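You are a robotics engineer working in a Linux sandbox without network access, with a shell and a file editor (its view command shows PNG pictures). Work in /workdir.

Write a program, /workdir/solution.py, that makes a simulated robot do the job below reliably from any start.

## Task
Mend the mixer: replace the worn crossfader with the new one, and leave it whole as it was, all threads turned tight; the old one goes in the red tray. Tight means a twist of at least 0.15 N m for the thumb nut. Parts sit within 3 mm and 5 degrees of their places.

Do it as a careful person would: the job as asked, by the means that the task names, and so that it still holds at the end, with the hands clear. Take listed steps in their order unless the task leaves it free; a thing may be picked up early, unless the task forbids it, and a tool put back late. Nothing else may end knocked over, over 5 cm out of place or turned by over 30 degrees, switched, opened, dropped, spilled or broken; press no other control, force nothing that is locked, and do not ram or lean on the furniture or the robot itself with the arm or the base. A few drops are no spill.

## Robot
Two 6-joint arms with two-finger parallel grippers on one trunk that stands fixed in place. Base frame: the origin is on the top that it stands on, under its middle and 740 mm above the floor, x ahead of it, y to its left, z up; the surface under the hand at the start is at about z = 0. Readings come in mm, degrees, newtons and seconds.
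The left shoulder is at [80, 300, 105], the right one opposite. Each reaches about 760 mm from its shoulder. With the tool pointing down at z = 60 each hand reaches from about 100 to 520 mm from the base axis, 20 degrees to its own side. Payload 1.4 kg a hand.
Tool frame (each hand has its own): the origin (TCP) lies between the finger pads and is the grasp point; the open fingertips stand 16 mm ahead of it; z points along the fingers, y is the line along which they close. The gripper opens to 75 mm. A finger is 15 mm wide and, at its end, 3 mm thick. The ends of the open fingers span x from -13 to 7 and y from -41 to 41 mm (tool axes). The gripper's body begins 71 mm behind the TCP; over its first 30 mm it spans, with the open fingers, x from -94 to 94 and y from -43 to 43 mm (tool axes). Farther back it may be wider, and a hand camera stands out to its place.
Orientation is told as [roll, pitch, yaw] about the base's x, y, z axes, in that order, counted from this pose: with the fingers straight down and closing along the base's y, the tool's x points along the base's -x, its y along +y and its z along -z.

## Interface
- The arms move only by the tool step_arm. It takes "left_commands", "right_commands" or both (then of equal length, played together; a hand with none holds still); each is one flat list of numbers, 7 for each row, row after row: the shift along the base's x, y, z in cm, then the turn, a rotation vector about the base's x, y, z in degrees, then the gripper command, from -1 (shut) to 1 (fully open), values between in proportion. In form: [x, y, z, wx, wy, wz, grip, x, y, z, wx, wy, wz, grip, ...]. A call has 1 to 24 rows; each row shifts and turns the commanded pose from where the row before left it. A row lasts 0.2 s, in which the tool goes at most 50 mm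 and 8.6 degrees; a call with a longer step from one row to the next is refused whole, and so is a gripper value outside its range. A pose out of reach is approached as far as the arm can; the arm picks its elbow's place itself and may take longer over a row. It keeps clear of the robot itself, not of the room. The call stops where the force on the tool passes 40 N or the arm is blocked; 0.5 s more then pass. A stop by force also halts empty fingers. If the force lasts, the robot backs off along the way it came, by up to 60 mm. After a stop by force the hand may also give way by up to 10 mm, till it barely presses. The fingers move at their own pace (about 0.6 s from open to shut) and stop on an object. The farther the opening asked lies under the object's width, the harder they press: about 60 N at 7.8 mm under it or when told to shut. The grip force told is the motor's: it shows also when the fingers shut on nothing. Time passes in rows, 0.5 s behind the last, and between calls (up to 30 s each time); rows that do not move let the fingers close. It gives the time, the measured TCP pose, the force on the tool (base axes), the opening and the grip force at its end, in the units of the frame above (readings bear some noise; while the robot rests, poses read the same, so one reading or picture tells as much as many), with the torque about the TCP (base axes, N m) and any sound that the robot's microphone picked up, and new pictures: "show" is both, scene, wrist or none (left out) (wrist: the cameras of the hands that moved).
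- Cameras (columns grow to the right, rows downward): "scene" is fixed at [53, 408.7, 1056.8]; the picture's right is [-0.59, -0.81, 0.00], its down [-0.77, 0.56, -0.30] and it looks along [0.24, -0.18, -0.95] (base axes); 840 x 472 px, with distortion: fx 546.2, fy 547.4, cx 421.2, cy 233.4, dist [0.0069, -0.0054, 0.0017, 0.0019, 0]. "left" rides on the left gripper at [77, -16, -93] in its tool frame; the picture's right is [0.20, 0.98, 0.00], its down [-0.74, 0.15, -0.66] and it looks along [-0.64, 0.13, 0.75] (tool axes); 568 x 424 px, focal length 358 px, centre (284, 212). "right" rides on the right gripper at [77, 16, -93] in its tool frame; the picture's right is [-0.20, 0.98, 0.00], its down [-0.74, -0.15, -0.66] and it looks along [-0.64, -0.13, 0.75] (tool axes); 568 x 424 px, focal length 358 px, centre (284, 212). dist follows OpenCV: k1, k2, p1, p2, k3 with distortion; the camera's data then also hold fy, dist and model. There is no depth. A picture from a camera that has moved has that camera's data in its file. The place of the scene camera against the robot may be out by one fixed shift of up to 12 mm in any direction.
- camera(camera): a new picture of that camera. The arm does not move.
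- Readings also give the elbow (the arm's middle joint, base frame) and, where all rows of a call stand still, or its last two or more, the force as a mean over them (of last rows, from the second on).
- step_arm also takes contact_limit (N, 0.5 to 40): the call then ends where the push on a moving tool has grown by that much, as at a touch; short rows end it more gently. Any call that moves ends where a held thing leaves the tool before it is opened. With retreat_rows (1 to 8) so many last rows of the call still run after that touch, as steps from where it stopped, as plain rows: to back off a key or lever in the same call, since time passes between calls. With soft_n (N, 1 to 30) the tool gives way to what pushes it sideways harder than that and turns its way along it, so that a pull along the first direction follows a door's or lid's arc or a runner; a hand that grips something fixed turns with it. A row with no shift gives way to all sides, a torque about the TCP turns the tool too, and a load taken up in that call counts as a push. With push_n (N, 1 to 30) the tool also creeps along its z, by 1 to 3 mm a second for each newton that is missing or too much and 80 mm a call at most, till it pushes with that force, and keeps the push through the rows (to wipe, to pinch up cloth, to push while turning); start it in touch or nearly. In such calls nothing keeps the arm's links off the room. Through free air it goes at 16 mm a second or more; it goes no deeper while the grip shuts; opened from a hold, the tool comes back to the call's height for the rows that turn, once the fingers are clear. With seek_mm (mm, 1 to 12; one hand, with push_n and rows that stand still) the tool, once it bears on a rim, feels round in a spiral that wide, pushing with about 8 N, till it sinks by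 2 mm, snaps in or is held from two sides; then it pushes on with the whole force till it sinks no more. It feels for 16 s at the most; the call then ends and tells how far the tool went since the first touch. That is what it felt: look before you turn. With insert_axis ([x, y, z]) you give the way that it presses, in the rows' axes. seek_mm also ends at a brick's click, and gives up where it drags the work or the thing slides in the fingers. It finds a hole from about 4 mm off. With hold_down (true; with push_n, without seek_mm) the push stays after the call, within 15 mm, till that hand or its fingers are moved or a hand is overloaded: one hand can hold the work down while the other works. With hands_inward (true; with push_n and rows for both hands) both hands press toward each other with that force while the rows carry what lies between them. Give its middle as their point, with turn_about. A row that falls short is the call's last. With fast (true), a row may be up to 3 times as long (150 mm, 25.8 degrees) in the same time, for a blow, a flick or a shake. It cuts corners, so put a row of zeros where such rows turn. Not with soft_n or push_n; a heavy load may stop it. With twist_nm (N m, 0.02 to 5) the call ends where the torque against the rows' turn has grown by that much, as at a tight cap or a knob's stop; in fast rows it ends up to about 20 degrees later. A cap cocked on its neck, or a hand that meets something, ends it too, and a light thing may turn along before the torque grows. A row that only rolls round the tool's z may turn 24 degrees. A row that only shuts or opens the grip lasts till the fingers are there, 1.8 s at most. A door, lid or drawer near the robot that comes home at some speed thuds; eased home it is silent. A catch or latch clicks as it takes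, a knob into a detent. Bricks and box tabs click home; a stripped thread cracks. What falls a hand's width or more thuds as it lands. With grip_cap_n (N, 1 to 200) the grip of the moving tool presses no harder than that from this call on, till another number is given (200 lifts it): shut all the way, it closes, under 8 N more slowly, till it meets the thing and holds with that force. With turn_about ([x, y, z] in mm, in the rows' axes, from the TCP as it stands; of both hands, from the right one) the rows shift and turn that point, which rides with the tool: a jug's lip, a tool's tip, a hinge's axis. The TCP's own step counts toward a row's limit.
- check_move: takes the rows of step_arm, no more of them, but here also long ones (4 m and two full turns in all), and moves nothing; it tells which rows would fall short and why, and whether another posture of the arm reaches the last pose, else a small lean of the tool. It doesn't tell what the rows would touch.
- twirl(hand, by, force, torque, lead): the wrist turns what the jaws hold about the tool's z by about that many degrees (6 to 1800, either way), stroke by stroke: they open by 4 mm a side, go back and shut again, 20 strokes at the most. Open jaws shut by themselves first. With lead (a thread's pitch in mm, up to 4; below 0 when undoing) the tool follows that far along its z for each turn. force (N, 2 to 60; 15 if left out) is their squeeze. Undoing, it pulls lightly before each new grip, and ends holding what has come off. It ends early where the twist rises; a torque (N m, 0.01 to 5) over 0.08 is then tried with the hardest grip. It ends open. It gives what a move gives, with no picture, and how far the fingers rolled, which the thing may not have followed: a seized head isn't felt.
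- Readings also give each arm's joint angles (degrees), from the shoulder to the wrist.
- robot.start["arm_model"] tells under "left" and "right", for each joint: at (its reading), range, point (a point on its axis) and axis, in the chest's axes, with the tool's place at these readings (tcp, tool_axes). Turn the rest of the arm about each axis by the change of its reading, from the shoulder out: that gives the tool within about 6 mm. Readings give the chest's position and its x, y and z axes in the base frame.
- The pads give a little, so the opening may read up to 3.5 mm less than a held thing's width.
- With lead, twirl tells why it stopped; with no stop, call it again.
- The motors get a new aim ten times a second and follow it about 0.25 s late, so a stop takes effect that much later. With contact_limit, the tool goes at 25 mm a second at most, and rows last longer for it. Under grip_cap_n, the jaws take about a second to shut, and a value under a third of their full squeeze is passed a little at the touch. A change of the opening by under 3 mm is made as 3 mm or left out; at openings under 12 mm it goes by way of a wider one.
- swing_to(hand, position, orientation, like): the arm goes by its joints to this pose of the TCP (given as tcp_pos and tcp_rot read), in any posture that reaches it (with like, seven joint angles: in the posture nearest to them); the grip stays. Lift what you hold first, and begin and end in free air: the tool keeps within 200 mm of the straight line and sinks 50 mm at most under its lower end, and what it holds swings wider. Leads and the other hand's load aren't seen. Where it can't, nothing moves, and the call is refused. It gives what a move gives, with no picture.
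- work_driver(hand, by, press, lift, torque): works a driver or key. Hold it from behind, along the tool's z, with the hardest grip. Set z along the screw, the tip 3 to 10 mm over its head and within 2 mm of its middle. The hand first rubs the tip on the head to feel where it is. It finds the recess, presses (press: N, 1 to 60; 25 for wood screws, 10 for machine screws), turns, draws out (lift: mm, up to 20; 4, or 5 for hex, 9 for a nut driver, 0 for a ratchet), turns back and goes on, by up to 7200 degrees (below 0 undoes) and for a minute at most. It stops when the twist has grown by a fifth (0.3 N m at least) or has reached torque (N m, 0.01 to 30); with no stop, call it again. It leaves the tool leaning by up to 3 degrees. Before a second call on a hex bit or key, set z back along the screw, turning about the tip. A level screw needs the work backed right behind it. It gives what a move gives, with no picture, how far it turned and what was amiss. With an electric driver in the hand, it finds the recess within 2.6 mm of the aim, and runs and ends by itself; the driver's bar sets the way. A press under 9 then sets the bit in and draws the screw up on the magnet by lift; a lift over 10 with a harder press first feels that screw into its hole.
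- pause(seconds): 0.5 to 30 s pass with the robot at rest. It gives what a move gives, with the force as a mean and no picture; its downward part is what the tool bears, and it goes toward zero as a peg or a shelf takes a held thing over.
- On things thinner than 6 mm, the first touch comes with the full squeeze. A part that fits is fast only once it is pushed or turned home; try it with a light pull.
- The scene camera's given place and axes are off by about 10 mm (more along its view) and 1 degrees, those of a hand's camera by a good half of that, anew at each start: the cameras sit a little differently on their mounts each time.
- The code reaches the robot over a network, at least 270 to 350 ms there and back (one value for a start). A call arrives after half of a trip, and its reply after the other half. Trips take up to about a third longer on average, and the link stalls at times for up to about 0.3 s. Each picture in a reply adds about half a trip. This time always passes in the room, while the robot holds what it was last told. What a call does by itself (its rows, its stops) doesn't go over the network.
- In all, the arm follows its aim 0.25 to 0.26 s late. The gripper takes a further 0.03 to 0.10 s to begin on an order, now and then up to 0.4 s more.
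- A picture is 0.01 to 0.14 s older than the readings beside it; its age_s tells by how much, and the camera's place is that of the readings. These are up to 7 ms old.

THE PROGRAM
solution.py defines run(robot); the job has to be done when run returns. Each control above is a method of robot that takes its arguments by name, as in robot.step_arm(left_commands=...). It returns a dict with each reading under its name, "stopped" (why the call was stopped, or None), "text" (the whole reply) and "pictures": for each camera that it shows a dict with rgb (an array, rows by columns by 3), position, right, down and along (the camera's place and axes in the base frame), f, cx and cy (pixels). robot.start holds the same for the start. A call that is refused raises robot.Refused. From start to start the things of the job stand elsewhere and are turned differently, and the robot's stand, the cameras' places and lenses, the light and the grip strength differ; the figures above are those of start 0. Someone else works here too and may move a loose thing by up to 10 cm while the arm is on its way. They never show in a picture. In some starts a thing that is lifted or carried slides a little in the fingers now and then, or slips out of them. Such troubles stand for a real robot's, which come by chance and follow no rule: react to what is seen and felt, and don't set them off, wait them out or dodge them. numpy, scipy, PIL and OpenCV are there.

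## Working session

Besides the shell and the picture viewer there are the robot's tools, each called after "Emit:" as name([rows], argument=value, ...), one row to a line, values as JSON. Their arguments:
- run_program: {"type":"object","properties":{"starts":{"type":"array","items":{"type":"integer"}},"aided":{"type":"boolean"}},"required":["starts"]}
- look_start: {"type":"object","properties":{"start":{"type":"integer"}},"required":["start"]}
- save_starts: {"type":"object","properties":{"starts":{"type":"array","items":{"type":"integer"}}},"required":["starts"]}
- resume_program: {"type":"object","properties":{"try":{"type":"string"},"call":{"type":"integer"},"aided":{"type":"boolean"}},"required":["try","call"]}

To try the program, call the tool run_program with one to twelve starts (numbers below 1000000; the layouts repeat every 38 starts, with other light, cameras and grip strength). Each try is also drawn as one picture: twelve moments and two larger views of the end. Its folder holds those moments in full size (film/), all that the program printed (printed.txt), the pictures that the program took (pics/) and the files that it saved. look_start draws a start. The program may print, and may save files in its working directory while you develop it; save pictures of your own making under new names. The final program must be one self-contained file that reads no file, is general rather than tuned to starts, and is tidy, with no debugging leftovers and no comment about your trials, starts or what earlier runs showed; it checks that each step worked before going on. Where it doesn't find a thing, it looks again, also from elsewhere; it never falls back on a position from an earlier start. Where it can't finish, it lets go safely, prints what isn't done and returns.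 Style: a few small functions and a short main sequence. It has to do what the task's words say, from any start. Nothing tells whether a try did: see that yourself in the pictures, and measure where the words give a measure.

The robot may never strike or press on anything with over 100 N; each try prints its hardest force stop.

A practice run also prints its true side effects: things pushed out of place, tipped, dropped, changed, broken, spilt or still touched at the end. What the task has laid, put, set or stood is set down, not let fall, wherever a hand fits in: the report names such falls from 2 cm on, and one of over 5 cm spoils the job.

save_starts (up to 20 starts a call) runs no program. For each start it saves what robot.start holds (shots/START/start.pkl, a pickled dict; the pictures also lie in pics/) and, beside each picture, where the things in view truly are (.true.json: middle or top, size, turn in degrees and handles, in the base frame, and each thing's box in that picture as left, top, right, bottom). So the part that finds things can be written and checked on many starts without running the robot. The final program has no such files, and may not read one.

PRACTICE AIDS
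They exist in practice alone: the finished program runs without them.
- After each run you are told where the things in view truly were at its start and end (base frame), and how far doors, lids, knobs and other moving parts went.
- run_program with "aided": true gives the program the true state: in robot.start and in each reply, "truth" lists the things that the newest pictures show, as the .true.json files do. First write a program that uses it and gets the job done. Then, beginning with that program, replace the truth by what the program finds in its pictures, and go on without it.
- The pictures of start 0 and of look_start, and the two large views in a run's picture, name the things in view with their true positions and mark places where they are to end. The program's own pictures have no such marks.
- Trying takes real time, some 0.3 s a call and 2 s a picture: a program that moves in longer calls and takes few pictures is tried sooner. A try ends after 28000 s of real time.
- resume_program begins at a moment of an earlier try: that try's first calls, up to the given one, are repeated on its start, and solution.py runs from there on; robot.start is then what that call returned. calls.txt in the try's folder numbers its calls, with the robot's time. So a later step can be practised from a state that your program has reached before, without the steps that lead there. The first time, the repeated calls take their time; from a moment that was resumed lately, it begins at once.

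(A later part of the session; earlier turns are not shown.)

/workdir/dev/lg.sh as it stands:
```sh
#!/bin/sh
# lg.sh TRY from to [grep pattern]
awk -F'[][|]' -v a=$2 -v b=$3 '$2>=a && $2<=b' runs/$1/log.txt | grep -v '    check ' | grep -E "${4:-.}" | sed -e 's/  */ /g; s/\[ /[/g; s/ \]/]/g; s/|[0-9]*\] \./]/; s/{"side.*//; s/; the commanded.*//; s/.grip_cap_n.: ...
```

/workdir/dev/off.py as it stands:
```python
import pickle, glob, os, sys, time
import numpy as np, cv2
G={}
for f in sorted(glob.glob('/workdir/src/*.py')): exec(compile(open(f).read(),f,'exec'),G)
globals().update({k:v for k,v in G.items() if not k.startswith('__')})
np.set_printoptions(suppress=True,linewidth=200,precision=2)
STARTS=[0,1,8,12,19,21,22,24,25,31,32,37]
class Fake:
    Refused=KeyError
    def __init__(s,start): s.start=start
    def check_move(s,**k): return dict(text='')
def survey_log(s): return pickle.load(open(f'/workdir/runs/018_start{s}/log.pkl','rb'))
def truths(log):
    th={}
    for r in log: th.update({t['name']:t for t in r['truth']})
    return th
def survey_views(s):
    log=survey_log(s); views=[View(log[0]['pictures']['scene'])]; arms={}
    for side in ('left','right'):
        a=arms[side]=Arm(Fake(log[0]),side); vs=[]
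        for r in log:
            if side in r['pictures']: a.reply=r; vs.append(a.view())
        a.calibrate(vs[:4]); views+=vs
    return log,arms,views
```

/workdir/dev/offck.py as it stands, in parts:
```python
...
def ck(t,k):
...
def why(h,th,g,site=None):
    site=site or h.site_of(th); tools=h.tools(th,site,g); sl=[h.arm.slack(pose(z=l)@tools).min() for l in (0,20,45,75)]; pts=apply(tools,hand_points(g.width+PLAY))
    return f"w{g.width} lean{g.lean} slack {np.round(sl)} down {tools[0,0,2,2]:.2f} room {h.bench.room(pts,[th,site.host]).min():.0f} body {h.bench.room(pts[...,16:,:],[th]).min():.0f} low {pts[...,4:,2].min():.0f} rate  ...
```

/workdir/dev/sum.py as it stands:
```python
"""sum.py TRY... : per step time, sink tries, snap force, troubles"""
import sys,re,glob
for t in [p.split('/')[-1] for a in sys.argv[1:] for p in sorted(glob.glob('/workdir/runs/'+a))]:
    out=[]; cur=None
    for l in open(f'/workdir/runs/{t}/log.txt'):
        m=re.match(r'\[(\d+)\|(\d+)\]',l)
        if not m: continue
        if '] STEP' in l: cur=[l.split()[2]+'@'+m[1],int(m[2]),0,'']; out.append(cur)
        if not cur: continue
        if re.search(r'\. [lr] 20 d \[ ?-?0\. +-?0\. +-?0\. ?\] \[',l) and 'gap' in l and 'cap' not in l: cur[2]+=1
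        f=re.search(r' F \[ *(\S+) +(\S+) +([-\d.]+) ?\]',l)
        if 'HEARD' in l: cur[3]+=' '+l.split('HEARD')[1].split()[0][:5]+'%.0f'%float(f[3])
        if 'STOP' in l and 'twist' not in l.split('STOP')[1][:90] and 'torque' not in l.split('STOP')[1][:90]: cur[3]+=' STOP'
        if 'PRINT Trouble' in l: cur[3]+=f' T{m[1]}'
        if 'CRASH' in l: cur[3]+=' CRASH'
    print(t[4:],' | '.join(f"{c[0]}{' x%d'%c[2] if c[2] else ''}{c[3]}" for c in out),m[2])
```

```bash
cd /workdir
python3 dev/sum.py '030_*' | cut -c1-330; W=170 sh dev/lg.sh 030_start32 312 324; W=150 sh dev/lg.sh 030_start32 325 384 'plan|locate|PRINT|find|inspect|STEP' | head -24
```

```text
start19 0@19 | 1@207 pop2 | 2@234 pop0 | 3@261 pop-0 | 4@286 | 5@347 | 6@408 | 7@436 pop-0 | 8@467 x1 snap13 | 9@501 x1 | 10@529 x2 | 11@623 x1 | 12@709 x1 snap21 | 13@753 x1 snap28 | 14@796 x2 snap27 2153
start21 0@18 | 1@70 pop0 | 2@95 pop1 | 3@119 pop-0 | 4@144 | 5@205 T235 T237 T239 T241 645
start22 0@19 | 1@77 pop1 | 2@103 pop-2 | 3@131 pop-1 | 4@155 | 5@216 | 6@278 | 7@304 pop-1 | 8@334 x1 snap26 | 9@386 x3 | 10@433 x9 T498 | 11@603 x1 | 12@689 x1 snap26 | 13@734 x2 snap27 | 14@798 x1 snap1 2408
start25 0@19 | 1@74 pop-3 | 2@99 pop-0 | 3@126 pop-1 | 4@152 | 5@214 | 6@276 | 7@304 pop-1 | 8@331 STOP T339 T341 T343 T345 T351 1065
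start31 0@19 | 1@100 pop1 | 2@127 pop-2 | 3@155 pop-1 | 4@181 | 5@243 | 6@305 | 7@333 pop-2 | 8@360 x1 snap26 | 9@397 x1 | 10@427 x2 | 11@519 x1 | 12@601 x1 snap27 | 13@655 x1 snap28 | 14@697 x1 snap30 2064
start32 0@19 | 1@80 pop-1 | 2@106 pop-2 | 3@130 pop-2 | 4@156 | 5@217 | 6@307 STOP T320 | 7@326 pop-1 | 8@350 x1 snap17 | 9@384 T384 T386 T388 T390 1084
start8 0@18 T29 T65 | 1@119 pop1 | 2@146 pop-0 | 3@175 pop0 | 4@201 | 5@264 | 6@329 | 7@355 pop-1 | 8@380 x1 snap21 | 9@414 x1 | 10@448 x1 | 11@543 x2 | 12@638 x2 snap24 | 13@692 x1 snap20 | 14@736 x2 snap22 2276
[312] l 11 d [0. -0. 0.] [0. 0. 0.] -> [348.3 218.4 144.] [0.8 -12. -95.1] gap 29.6 F [-0.9 -0.7 0.9] Tz -0.03 PIC 
[312|904] track face plate True q=0.72 moved [8.7 6.2 -6.1 0.3 -1.3 -0.2] miss [-84.9 20.6 -90.6]
[313] l 14 d [7.6 11.6 -41.1] [0.4 -1.2 -0.2] -> [356.3 230. 103.2] [2. -11.4 -95.5] gap 29.6 F [0.5 0.6 -0.7] Tz 0.03 PIC 
[313|908] track face plate True q=0.66 moved [-2. 0.7 0.2 0.1 -0. -0.1] miss [-94.9 9.7 -49.6]
[314] l 13 d [-2.3 -4.5 -24.6] [-0. 0.1 -0.1] -> [354.1 226.3 79.] [1.9 -11.4 -95.4] gap 29.6 F [1.5 -0.3 0.9] Tz -0.05 PIC 
[314|912] track face plate True q=0.63 moved [-0.5 1.1 0.1 -0.2 -0.1 0.2] miss [-93.2 14.4 -25.3]
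[315] l 1 d [0. 0. 0.] [0. 0. 0.] -> [354. 225.8 79.1] [1.9 -11.2 -95.5] gap 11.6 F [0.1 -0.2 -0.3] Tz -0.03 {cap200} 
[316] l 6 d [0.1 -0.1 55.] [0. 0. 0.] -> [357.9 224.7 126.8] [2.3 -11.3 -95.5] gap 11.6 F [0.2 0.2 -3.3] Tz 0.0 
[317|916] plan face plate w11.6 lean10 to [-200. 140. 0.] roll 79->100
[319] l 24 d [-200.3 -8.2 22.5] [11.2 9.4 53.4] -> [161. 217.4 154.6] [1.1 -0.7 -41.] gap 11.2 F [0.7 0.2 -1.2] Tz -0.04 
[320] l 24 d [-215.9 25.4 5.2] [0.2 0.8 -119.2] -> [153.9 215.4 155.4] [0.1 0.4 -42.4] gap 0.0 F [0.2 2. -1.1] Tz -0.02 STOP stopped in row 1 (left hand): the held thing 
[320|923] PRINT Trouble: stopped in row 1 (left hand): the held thing left the tool
[321] l 1 d [-0.1 -1.1 -0.2] [-0.2 0. -0.2] -> [153.9 215. 155.1] [0.1 0.3 -42.5] gap 0.0 F [1.4 0.3 1.3] Tz 0.0 
[322] l 1 d [0. 0. 0.] [0. 0. 0.] -> [153.6 214.9 155.2] [0.1 0.3 -42.5] gap 30.0 F [0.5 1. -1.5] Tz -0.05 
[323] l 2 d [0. 0. 0.] [0. 0. 0.] -> [153.6 214.9 155.2] [0.1 0.3 -42.5] gap 30.0 F [-0.3 0.7 -0.6] Tz -0.02 PIC 
[323|927] find face plate 1 None
[326|937] find face plate 1 (array([102.8, 88.9, 6.3]), -141)
[326|937] locate face plate at [102.8 88.9 6.3] up [0. 0. 1.] hd -141 truth [([112.0, 126.0, 60.0], -134.0)]
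[326|937] STEP 7 scrap worn crossfader 
[328|937] plan worn crossfader w19.1 lean10 to [495.2 59.8 8.2] roll -1->107
[338|965] plan worn crossfader w19.1 lean10 to [495.2 59.8 8.2] roll -1->107
[341|977] inspect worn crossfader q=0.66 moved [0.6 0.5 -1.4 -0.7 1. 0.]
[341|977] find red tray 1 (array([508.2, 43.8, 1.6]), 139)
[341|977] locate red tray at [508.2 43.8 1.6] up [-0. 0. 1.] hd 139 truth [([492.0, 67.0, 78.0], 38.0), ([506.0, 53.0, 13.0], 141.0)]
[350|991] find worn crossfader 1 (array([497.7, 53.7, 6.8]), 34)
[350|991] locate worn crossfader at [497.7 53.7 6.8] up [-0. -0. 1.] hd 34 truth [([496.0, 63.0, 23.0], 36.0), ([506.0, 53.0, 13.0], 141.0)]
[350|991] STEP 8 put_in new crossfader 
[354|991] plan new crossfader w19.1 lean0 to [257.2 273.6 32.4] roll -14->-2
[358|1007] find new crossfader 1 (array([459.3, 197.9, 2.9]), 180)
[358|1007] locate new crossfader at [459.3 197.9 2.9] up [-0.1 -0. 1.] hd 180 truth [([459.0, 201.0, 19.0], 2.0)]
[364|1023] plan new crossfader w19.1 lean0 to [257.2 273.6 32.4] roll -13->-2
[367|1032] inspect new crossfader q=0.21 moved [0.4 0. 2.9 -0.1 -1.3 0.]
[368|1036] inspect new crossfader q=0.33 moved [-0.6 0.1 4.3 0.1 0.7 -0.]
[369|1040] inspect new crossfader q=0.33 moved [-0.9 0.1 4.7 0.1 0.8 -0.]
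[370|1043] inspect new crossfader q=0.30 moved [-0.7 0.1 4.5 0.1 0.7 -0.]
[371|1047] inspect new crossfader q=0.38 moved [-0.8 0.1 4.6 0.1 0.8 -0.]
[384|1068] STEP 9 lay_on face plate 
[384|1068] PRINT Trouble: there is no way to move the face plate.
```

View /workdir/runs/030_start32/film.png

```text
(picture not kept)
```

```bash
cd /workdir && ls && cat build.sh && wc -l src/*.py
```

```text
build.sh
dev
log.txt
pics
runs
shots
solution.py
src
start0
tmp
cd /workdir; cat src/*.py > solution.py; for t in "$@"; do cat dev/$t.py >> solution.py; done
   74 src/10_geometry.py
  131 src/20_shapes.py
  240 src/30_vision.py
  160 src/40_arm.py
  200 src/50_things.py
   65 src/55_bench.py
  356 src/60_hand.py
  221 src/70_job.py
  104 src/80_main.py
 1551 total
```

```bash
cd /workdir && cat src/10_geometry.py src/20_shapes.py src/30_vision.py
```

```text
"""Replace the crossfader of a scratch mixer with one arm, guided by its hand camera.

Lengths are in mm and angles in degrees. Poses are 4 x 4 matrices in the frame of the arm's
readings. These are only good locally, so every part is measured again right where it is handled.
"""
from collections import Counter, namedtuple
from copy import copy
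from dataclasses import dataclass
from functools import cached_property, reduce

import cv2
import numpy as np
from scipy.linalg import expm, logm
from scipy.spatial.transform import Rotation

inv = np.linalg.inv
norm = np.linalg.norm


class Trouble(Exception):
    """A step did not work out."""


# ---------------------------------------------------------------- poses

def pose(x=0.0, y=0.0, z=0.0, roll=0.0, pitch=0.0, yaw=0.0):
    matrix = np.eye(4)
    matrix[:3, :3] = Rotation.from_euler("xyz", [roll, pitch, yaw], degrees=True).as_matrix()
    matrix[:3, 3] = x, y, z
    return matrix


def to_pose(twist):
    """The pose for a shift and a rotation vector."""
    matrix = np.eye(4)
    matrix[:3, :3] = cv2.Rodrigues(np.radians(twist[3:]))[0]
    matrix[:3, 3] = twist[:3]
    return matrix


def to_twist(matrix):
    return np.r_[matrix[:3, 3], Rotation.from_matrix(matrix[:3, :3]).as_rotvec(degrees=True)]


def step_between(a, b):
    """Shift and turn, in the base's axes, that lead from one pose to another."""
    return np.r_[b[:3, 3] - a[:3, 3], to_twist(b @ inv(a))[3:]]


def stepped(a, step):
    b = to_pose(np.r_[0, 0, 0, step[3:]]) @ a
    b[:3, 3] = a[:3, 3] + step[:3]
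    return b


def steps_along(path):
    return [step_between(a, b) for a, b in zip(path, path[1:])]


def apply(matrix, points):
    """Points moved by a pose, or by each of a stack of poses."""
    shift = matrix[..., None, :3, 3] if matrix.ndim > 2 else matrix[:3, 3]
    return np.asarray(points, float) @ np.swapaxes(matrix[..., :3, :3], -1, -2) + shift


def heading(matrix):
    return np.degrees(np.arctan2(matrix[1, 0], matrix[0, 0]))


def angle_between(a, b):
    return np.degrees(np.arccos(np.clip(a @ b, -1, 1)))


DOWN = pose(pitch=180)


# ---------------------------------------------------------------- what the things look like

MAT, BOARD, RED, BLUE, BEIGE = (90, 135, 100), (45, 100, 55), (205, 45, 40), (60, 110, 205), (195, 185, 170)
BLACK, FINGER, PANEL, CASE, SLOT = (30, 30, 32), (40, 40, 40), (48, 48, 55), (50, 55, 60), (65, 63, 60)
GREY, DECK, SILVER, WHITE = (111, 95, 119), (140, 140, 150), (190, 190, 198), (225, 225, 225)


class Shape:
    """Flat coloured faces, and thin dark lines printed on them."""

    def __init__(self, faces=(), lines=()):
        self.faces, self.lines = list(faces), list(lines)

    def __add__(self, other):
        return Shape(self.faces + other.faces, self.lines + other.lines)

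    def at(self, place):
        faces = [(apply(place, corners), place[:3, :3] @ normal, colour) for corners, normal, colour in self.faces]
        return Shape(faces, [apply(place, line) for line in self.lines])

    def shaded(self, place, light=0.6):
        """The shape as it looks in light from above."""
        return Shape([(corners, normal, colour if place[2, :3] @ normal > 0.6 else tuple(light * np.array(colour)))
                      for corners, normal, colour in self.faces], self.lines)

    def outline(self, eye):
        """The edges that part two colours as seen from this point, and which of them are lines."""
        edges = Counter()
        for corners, normal, colour in self.faces:
            if normal @ (eye - corners[0]) > 0:
                keys = list(map(tuple, corners.round(4).tolist()))
                edges.update((min(a, b), max(a, b), colour) for a, b in zip(keys, keys[1:] + keys[:1]))
        ends = list(dict.fromkeys(key[:2] for key, count in edges.items() if count == 1))
        return np.array(ends + self.lines), np.arange(len(ends) + len(self.lines)) >= len(ends)


def face(corners, colour):
    """A face whose corners run anticlockwise as seen from outside."""
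    corners = np.array(corners, float)
    normal = np.cross(corners, np.roll(corners, -1, 0)).sum(0)
    return Shape([(corners, normal / norm(normal), colour)])


def oblong(x, y, z, length, width):
    return np.array([(x + i * length / 2, y + j * width / 2, z) for i, j in ((-1, -1), (1, -1), (1, 1), (-1, 1))])


def circle(x, y, z, diameter, corners=20):
    angles = np.arange(corners) * 2 * np.pi / corners
    return np.c_[np.cos(angles), np.sin(angles), 0 * angles] * diameter / 2 + (x, y, z)


def walls(rings, colour):
    return total(face([low[k - 1], low[k], high[k], high[k - 1]], colour)
                 for low, high in zip(rings, rings[1:]) for k in range(len(low)))


def solid(rings, colour, top=None):
    """A body lofted through rings of corners, from the lowest up."""
    return walls(rings, colour) + face(rings[0][::-1], colour) + face(rings[-1], top or colour)


def block(x, y, low, high, length, width, colour, top=None):
    return solid([oblong(x, y, z, length, width) for z in (low, high)], colour, top)


def peg(x, y, low, high, diameter, colour, top=None, corners=20):
    return solid([circle(x, y, z, diameter, corners) for z in (low, high)], colour, top)


def total(shapes):
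    return sum(shapes, Shape())


def fingers(gap):
    """The fingers and the front of the gripper's body, in the tool's frame."""
    sections = ((-66, -78.4, 3.9, 25.2), (-52.4, -66.5, 3.2, 25.2), (-10.4, -29.7, 1.1, 7.5), (16, -6.5, -0.2, 2.75))
    shape = Shape()
    for side in (1, -1):
        rings = [np.array([(back, inner, z), (6.8, inner, z), (6.8, outer, z), (back, outer, z)])
                 for z, back, inner, outer in sections]
        shape += solid([((ring + (0, gap / 2, 0)) * (1, side, 1))[::side] for ring in rings], FINGER)
    return shape


def case_shape():
    """The bare mixer: x runs across it, y to its rear."""
    rim, well, floor = oblong(0, -75, 58, 220, 150), oblong(0, -107, 58, 124, 72), oblong(0, -107, 33.3, 124, 72)
    shape = walls([oblong(0, -75, 5, 220, 150), rim], CASE) + walls([rim, well], DECK) + walls([well, floor], CASE)
    shape += face(floor, BOARD) + block(0, 75, 5, 59.7, 220.4, 150, CASE, PANEL)
    for side in (-1, 1):
        shape += face(oblong(side * 36, -38, 58.05, 3, 52), SLOT) + block(side * 44.25, -107, 34.5, 47, 3, 27.6, WHITE)
        shape += total(block(side * 38.05, y, 34.5, 47, 9.4, 3, WHITE) for y in (-119.3, -94.7))
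        for k, colour in enumerate([SILVER] * 3 + [RED]):
            knob = [circle(side * 52.1, 35.5 + 31 * k, z, diameter, 12) for z, diameter in ((61, 15), (75.4, 10.8))]
            shape += solid(knob, PANEL, colour)
        for k, colour in enumerate([(30, 90, 40)] * 5 + [(110, 90, 20)] * 2 + [(110, 25, 25)] * 2):
            shape += face(oblong(side * 6.5, 30 + 10 * k, 59.8, 6.6, 5.9), colour)
    return shape


def plate_shape():
    shape = block(0, 0, 0, 3, 218, 147, SILVER) + face(oblong(0, -32, 3.05, 58, 5), SLOT)
    marks = np.arange(-4, 5) * 6.25
    shape += Shape(lines=[np.array([(x, -38, 3.05), (x, -48.5, 3.05)]) for x in marks])
    for side in (-1, 1):
        shape += block(side * 94.3, 27.6, 3, 19.9, 10.8, 63.7, BLACK)
        shape += face(oblong(side * 36, 36.8, 3.05, 5.1, 56), SLOT) + face(oblong(side * 85, -47, 3.05, 8, 8), SLOT)
        shape += Shape(lines=[np.array([(side * 36 + k * x, 36.85 + y, 3.05) for x in (5.5, 16.5)])
                              for y in marks for k in (-1, 1)])
    return shape


def nut_shape():
    return peg(0, 0, 0.35, 4.7, 14, BLACK, corners=16) + peg(0, 0, 4.7, 15.65, 23, BLACK, corners=24)


def fader_shape(colour):
    body = block(0, 0, 0, 2, 80, 19, MAT) + block(0, 0, 2, 21.7, 83.6, 19.6, colour)
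    return body + face(oblong(0, 0, 21.75, 54, 3), SLOT) + block(0, 0, 21.7, 38, 7.8, 2, SILVER)


def tray_shape():
    rim = circle(0, 0, 25, 20, 12) @ pose(yaw=-15)[:3, :3]
    rim[:, :2] += np.sign(rim[:, :2]) * (65, 45)
    return solid([rim * (0.93, 0.9, 0), rim], RED)


PALM = block(-30, 0, -100, -66, 96, 110, FINGER)


# ---------------------------------------------------------------- fitting shapes to pictures

TINTS = (RED, BLUE, MAT, SILVER, BLACK)


class View:
    """A picture with the pose of its camera and the parts of the robot that show in it."""
    blur = 0.7

    def __init__(self, picture, camera=None, hand=()):
        self.rgb, self.hand = picture["rgb"].astype(np.float32), list(hand)
        self.lens = np.array([picture["f"], picture.get("fy", picture["f"])])
        self.centre = np.array([picture["cx"], picture["cy"]]) - 0.5
        self.matrix = np.r_[np.c_[np.diag(self.lens), self.centre], [(0, 0, 1)]]
        if picture.get("dist") is not None:
            self.rgb = cv2.undistort(self.rgb, self.matrix, np.asarray(picture["dist"], float))
        self.size = np.array(self.rgb.shape[1::-1])
        self.smooth = cv2.GaussianBlur(self.rgb, (0, 0), self.blur)
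        self.camera = camera_pose(picture) if camera is None else camera

    def tone(self, rgb):
        """Colours as this view shows them."""
        return rgb

    def project(self, points):
        """Pixels of points that are given in the camera's frame."""
        return points[..., :2] / np.maximum(points[..., 2:], 1) * self.lens + self.centre

    def pixels(self, points):
        return self.project(apply(inv(self.camera), points))

    def inside(self, pixels, margin=0):
        return ((pixels >= margin) & (pixels <= self.size - 1 - margin)).all(-1)

    def overhead(self, image, corner, cell, count):
        """An image of this view, laid onto a square grid that starts at a pose."""
        plane = (inv(self.camera) @ corner)[:3, [0, 1, 3]] * (cell, cell, 1)
        return cv2.warpPerspective(image, self.matrix @ plane, (count, count), flags=cv2.WARP_INVERSE_MAP)

    @cached_property
    def hues(self):
        """This view without its brightness, and so without shadows."""
        view = copy(self)
        view.tone, view.blur = lambda rgb: 1000 * (rgb + 4) / (rgb + 4).sum(-1, keepdims=True), 1.8
        view.rgb = view.smooth = cv2.GaussianBlur(view.tone(self.rgb), (0, 0), view.blur)
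        return view

    @cached_property
    def tints(self):
        """For each of the tints, where the picture may show it. The mat sets the white balance."""
        soft = cv2.GaussianBlur(self.rgb, (0, 0), 1.2) + 4
        r, g, b = np.moveaxis(soft, -1, 0)
        green = (g > 1.15 * r) & (g > 1.08 * b) & (g > 50)
        masks = tints_of(soft * MAT / np.median(soft[green], 0) if green.mean() > 0.03 else soft)
        masks[TINTS.index(BLUE)] |= (b > 200) & (b > r + 25) & (b > g + 5)
        return masks

    def votes(self, tint, others):
        """1 where the picture has this tint, -1 where it has not, 0 where a known thing is in the way."""
        hidden = cv2.dilate((render(self, self.hand + others)[2] >= 0).astype(np.uint8), np.ones((5, 5)))
        return np.where(self.tints[TINTS.index(tint)], 1, -1).astype(np.float32) * (1 - hidden)


def tints_of(rgb):
    r, g, b = np.moveaxis(rgb, -1, 0)
    red, blue = r > 1.5 * np.maximum(g, b), (b > 1.3 * g) & (b > 1.7 * r) & (b > 42)
    green = (g > 1.25 * r) & (g > 1.13 * b) & (g < 2.4 * r) & (g > 35)
    grey = ~(red | blue | green)
    return np.array([red, blue, green, grey & (g > 95), grey & (g < 120)])


def camera_pose(picture):
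    matrix = np.eye(4)
    axes = np.column_stack([picture["right"], picture["down"], picture["along"]])
    matrix[:3, :3] = Rotation.from_matrix(axes).as_matrix()
    matrix[:3, 3] = picture["position"]
    return matrix


def sample(image, pixels):
    grid = pixels.reshape(len(pixels), -1, 2).astype(np.float32)
    values = cv2.remap(image, grid, None, cv2.INTER_LINEAR, borderMode=cv2.BORDER_REPLICATE)
    return values.reshape(pixels.shape[:-1] + image.shape[2:])


def clip_near(corners, near=15):
    """The part of a polygon that lies in front of the camera."""
    if corners[:, 2].min() >= near:
        return corners
    kept = []
    for a, b in zip(corners, np.roll(corners, -1, 0)):
        if a[2] >= near:
            kept.append(a)
        if (a[2] >= near) != (b[2] >= near):
            kept.append(a + (b - a) * (near - a[2]) / (b[2] - a[2]))
    return np.array(kept)


def render(view, things):
    """Flat colours, inverse depth and the index of the thing seen, for (shape, pose) pairs."""
    width, height = view.size
    colours = np.full((height, width, 3), MAT, np.float32)
    nearness = np.zeros((height, width), np.float32)
    owner = np.full((height, width), -1, np.int8)
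    us, vs = ((np.arange(n, dtype=np.float32) - c) / f for n, c, f in zip(view.size, view.centre, view.lens))
    for index, (shape, place) in enumerate(things):
        local = inv(view.camera) @ place
        for corners, normal, colour in shape.faces:
            corners, normal = apply(local, corners), local[:3, :3] @ normal
            distance = normal @ corners[0]
            if distance > -0.1 or corners[:, 2].max() < 16:
                continue
            outline = view.project(clip_near(corners))
            u0, v0 = np.clip(outline.min(0), 0, view.size).astype(int)
            u1, v1 = np.clip(outline.max(0) + 2, 0, view.size).astype(int)
            if u0 >= u1 or v0 >= v1:
                continue
            mask = np.zeros((v1 - v0, u1 - u0), np.uint8)
            cv2.fillPoly(mask, [((outline - (u0, v0)) * 16).round().astype(np.int32)], 1, shift=4)
            a, b, c = normal / distance
            near = np.minimum(a * us[u0:u1] + b * vs[v0:v1, None] + c, 1 / max(corners[:, 2].min(), 15))
            box = np.s_[v0:v1, u0:u1]
            won = (mask > 0) & (near > nearness[box])
            colours[box][won], nearness[box][won], owner[box][won] = colour, near[won], index
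    return colours, nearness, owner


class Edges:
    """Points on those edges of a shape that should show in a view, with the contrast across them."""

    def __init__(self, view, shape, place, others, faint):
        local, shape = inv(view.camera) @ place, shape.shaded(place)
        self.ends, thin = shape.outline(inv(local)[:3, 3])
        spans = norm(np.diff(view.project(apply(local, self.ends)), axis=1)[:, 0], axis=1)
        counts = np.clip((spans / 5).round(), 1, 70).astype(int)
        which = np.repeat(np.arange(len(counts)), counts)
        share = np.concatenate([(np.arange(n) + 0.5) / n for n in counts])[:, None]
        self.ends, self.thin, self.share = self.ends[which], thin[which], share
        self.points = self.ends[:, 0] * (1 - share) + self.ends[:, 1] * share
        self.contrast = np.zeros_like(self.points)
        seen, pixels, normals = self.projected(view, local)
        colours, nearness, owner = render(view, [(shape, place), *others])
        sides = pixels[:, None] + normals[:, None] * np.array([-2.2, 0, 2.2])[:, None]
        u, v = np.clip(sides.round(), 0, view.size - 1).astype(int).T
        depth = 1 / np.maximum(nearness[v, u], 1e-5)
        before, on, after = view.tone(colours[v, u])
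        self.contrast = np.where(self.thin[:, None], on, after - before)
        covered = (owner[v, u] > 0) & (depth < seen[:, 2] - 2)
        strong = norm(self.contrast, axis=1) > np.where(self.thin, 150, faint)
        keep = (seen[:, 2] > 20) & view.inside(pixels, 3) & (depth[1] > seen[:, 2] * 0.98 - 1)
        keep &= ~covered.any(0) & (owner[v, u] == 0).any(0) & strong
        for name in ("ends", "thin", "share", "points", "contrast"):
            setattr(self, name, getattr(self, name)[keep])
        self.contrast /= norm(self.contrast, axis=1, keepdims=True)

    def projected(self, view, local):
        """The points in the camera's frame, their pixels and the edges' normals in the picture."""
        seen = apply(local, self.points)
        pixels = view.project(seen)
        along = view.project(seen + 0.01 * (self.ends[:, 1] - self.ends[:, 0]) @ local[:3, :3].T) - pixels
        along /= norm(along, axis=1, keepdims=True) + 1e-12
        return seen, pixels, along[:, ::-1] * (-1, 1)

    def match(self, view, pixels, normals, reach):
        """How far across each edge the picture shows it, and how clearly (0 to 1)."""
        offsets = np.arange(-reach - 2, reach + 2.1, 0.5)
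        across = pixels[:, None] + normals[:, None] * offsets[:, None]
        along = normals[:, None, ::-1] * (1.5, -1.5)
        colour = sum(sample(view.smooth, across + k * along) for k in (-1, 0, 1)) / 3
        profile = np.einsum("nkc,nc->nk", colour, self.contrast)
        rise = profile[:, 6:-2] - profile[:, 2:-6]
        dip = (profile[:, 8:] + profile[:, :-8] - 2 * profile[:, 4:-4]) * 0.7
        response = np.where(self.thin[:, None], dip, rise)
        offsets = offsets[4:-4]
        middle = response[:, 1:-1]
        peaks = (middle >= response[:, :-2]) & (middle > response[:, 2:]) & (middle > 0)
        best = (peaks * np.abs(middle) * np.exp(-0.5 * (offsets[1:-1] / reach) ** 2)).argmax(1)
        rows = np.arange(len(best))
        left, top, right = (response[rows, best + k] for k in (0, 1, 2))
        found = offsets[best + 1] + np.clip(0.25 * (right - left) / (2 * top - left - right + 1e-6), -0.5, 0.5)
        return found, peaks[rows, best] * top ** 2 / (top ** 2 + 12 ** 2)

    def best_shifts(self, view, local, reach, count):
        """The shifts in the picture at which the edges fit best, with their scores."""
        _, pixels, normals = self.projected(view, local)
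        chosen = np.arange(0, len(pixels), len(pixels) // 250 + 1)
        steps = np.arange(-reach, reach + 1, 2.0)
        shifts = np.stack(np.meshgrid(steps, steps), -1).reshape(-1, 2)
        spots, across = pixels[chosen, None] + shifts, normals[chosen, None] * 2.5
        soft = cv2.GaussianBlur(view.rgb, (0, 0), 1.6)
        rise = np.einsum("nkc,nc->nk", sample(soft, spots + across) - sample(soft, spots - across), self.contrast[chosen])
        score = (rise / (np.abs(rise) + 25) * view.inside(spots)).mean(0).reshape(len(steps), -1)
        peaks = np.flatnonzero(score >= cv2.dilate(score, np.ones((5, 5))))
        return [(score.flat[k], shifts[k]) for k in peaks[np.argsort(-score.flat[peaks])[:count]]]


def refine(view, edges, place, guess, spread, reaches):
    """Least squares on the edges, held toward a guess; gives the pose and the share that fits."""
    for reach in reaches:
        local = inv(view.camera) @ place
        seen, pixels, normals = edges.projected(view, local)
        offsets, clarity = edges.match(view, pixels, normals, reach)
        clarity = clarity * view.inside(pixels, 2)
        pull = normals * view.lens / seen[:, 2:]
        pull = np.c_[pull, -(pull * seen[:, :2]).sum(1) / seen[:, 2]] @ local[:3, :3]
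        jacobian = np.c_[pull, np.radians(np.cross(edges.points, pull))]
        drift, step = to_twist(inv(guess) @ place), np.zeros(6)
        prior = 1 / np.square(spread)
        for scale in (reach / 2, reach / 3, reach / 4, reach / 4):
            weight = 0.5 * clarity / (1 + ((offsets - jacobian @ step) / scale) ** 2) ** 2
            weighted = jacobian.T * weight
            step = np.linalg.solve(weighted @ jacobian + np.diag(prior), weighted @ offsets - prior * drift)
        place = place @ to_pose(step)
    return place, np.mean(clarity * np.exp(-0.5 * ((offsets - jacobian @ step) / (0.5 + 0.57 * view.blur)) ** 2))


def fit(view, shape, guess, spread, others=(), search=0, faint=30):
    """The pose of a shape near a guess, and how well it fits (0 to 1).

    spread tells the guess's doubt along and about the shape's axes; search, in pixels, lets the
    shape be sought that far from where the guess shows it; edges of less contrast than faint are left out.
    Printed lines only count at the end, because one scale mark looks like the next.
    """
    edges = Edges(view, Shape(shape.faces), guess, others, faint)
    if len(edges.points) < 8:
        return guess, 0.0
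    local = inv(view.camera) @ guess
    middle = apply(local, edges.points).mean(0)
    shifts = [shift for _, shift in edges.best_shifts(view, local, search, 3)] if search else []
    trials = []
    for shift in [np.zeros(2), *shifts]:
        moved = pose(*(view.camera[:3, :3] @ np.r_[shift * middle[2] / view.lens, 0])) @ guess
        trials.append(refine(view, edges, moved, guess, spread, (8, 8, 6, 6, 4, 4, 3) if search else (5, 4, 3)))
    place = max(trials, key=lambda trial: trial[1])[0]
    edges = Edges(view, shape, place, others, faint)
    if len(edges.points) < 8:
        return guess, 0.0
    return refine(view, edges, place, guess, spread, (4, 3, 2.5, 2.5))
```

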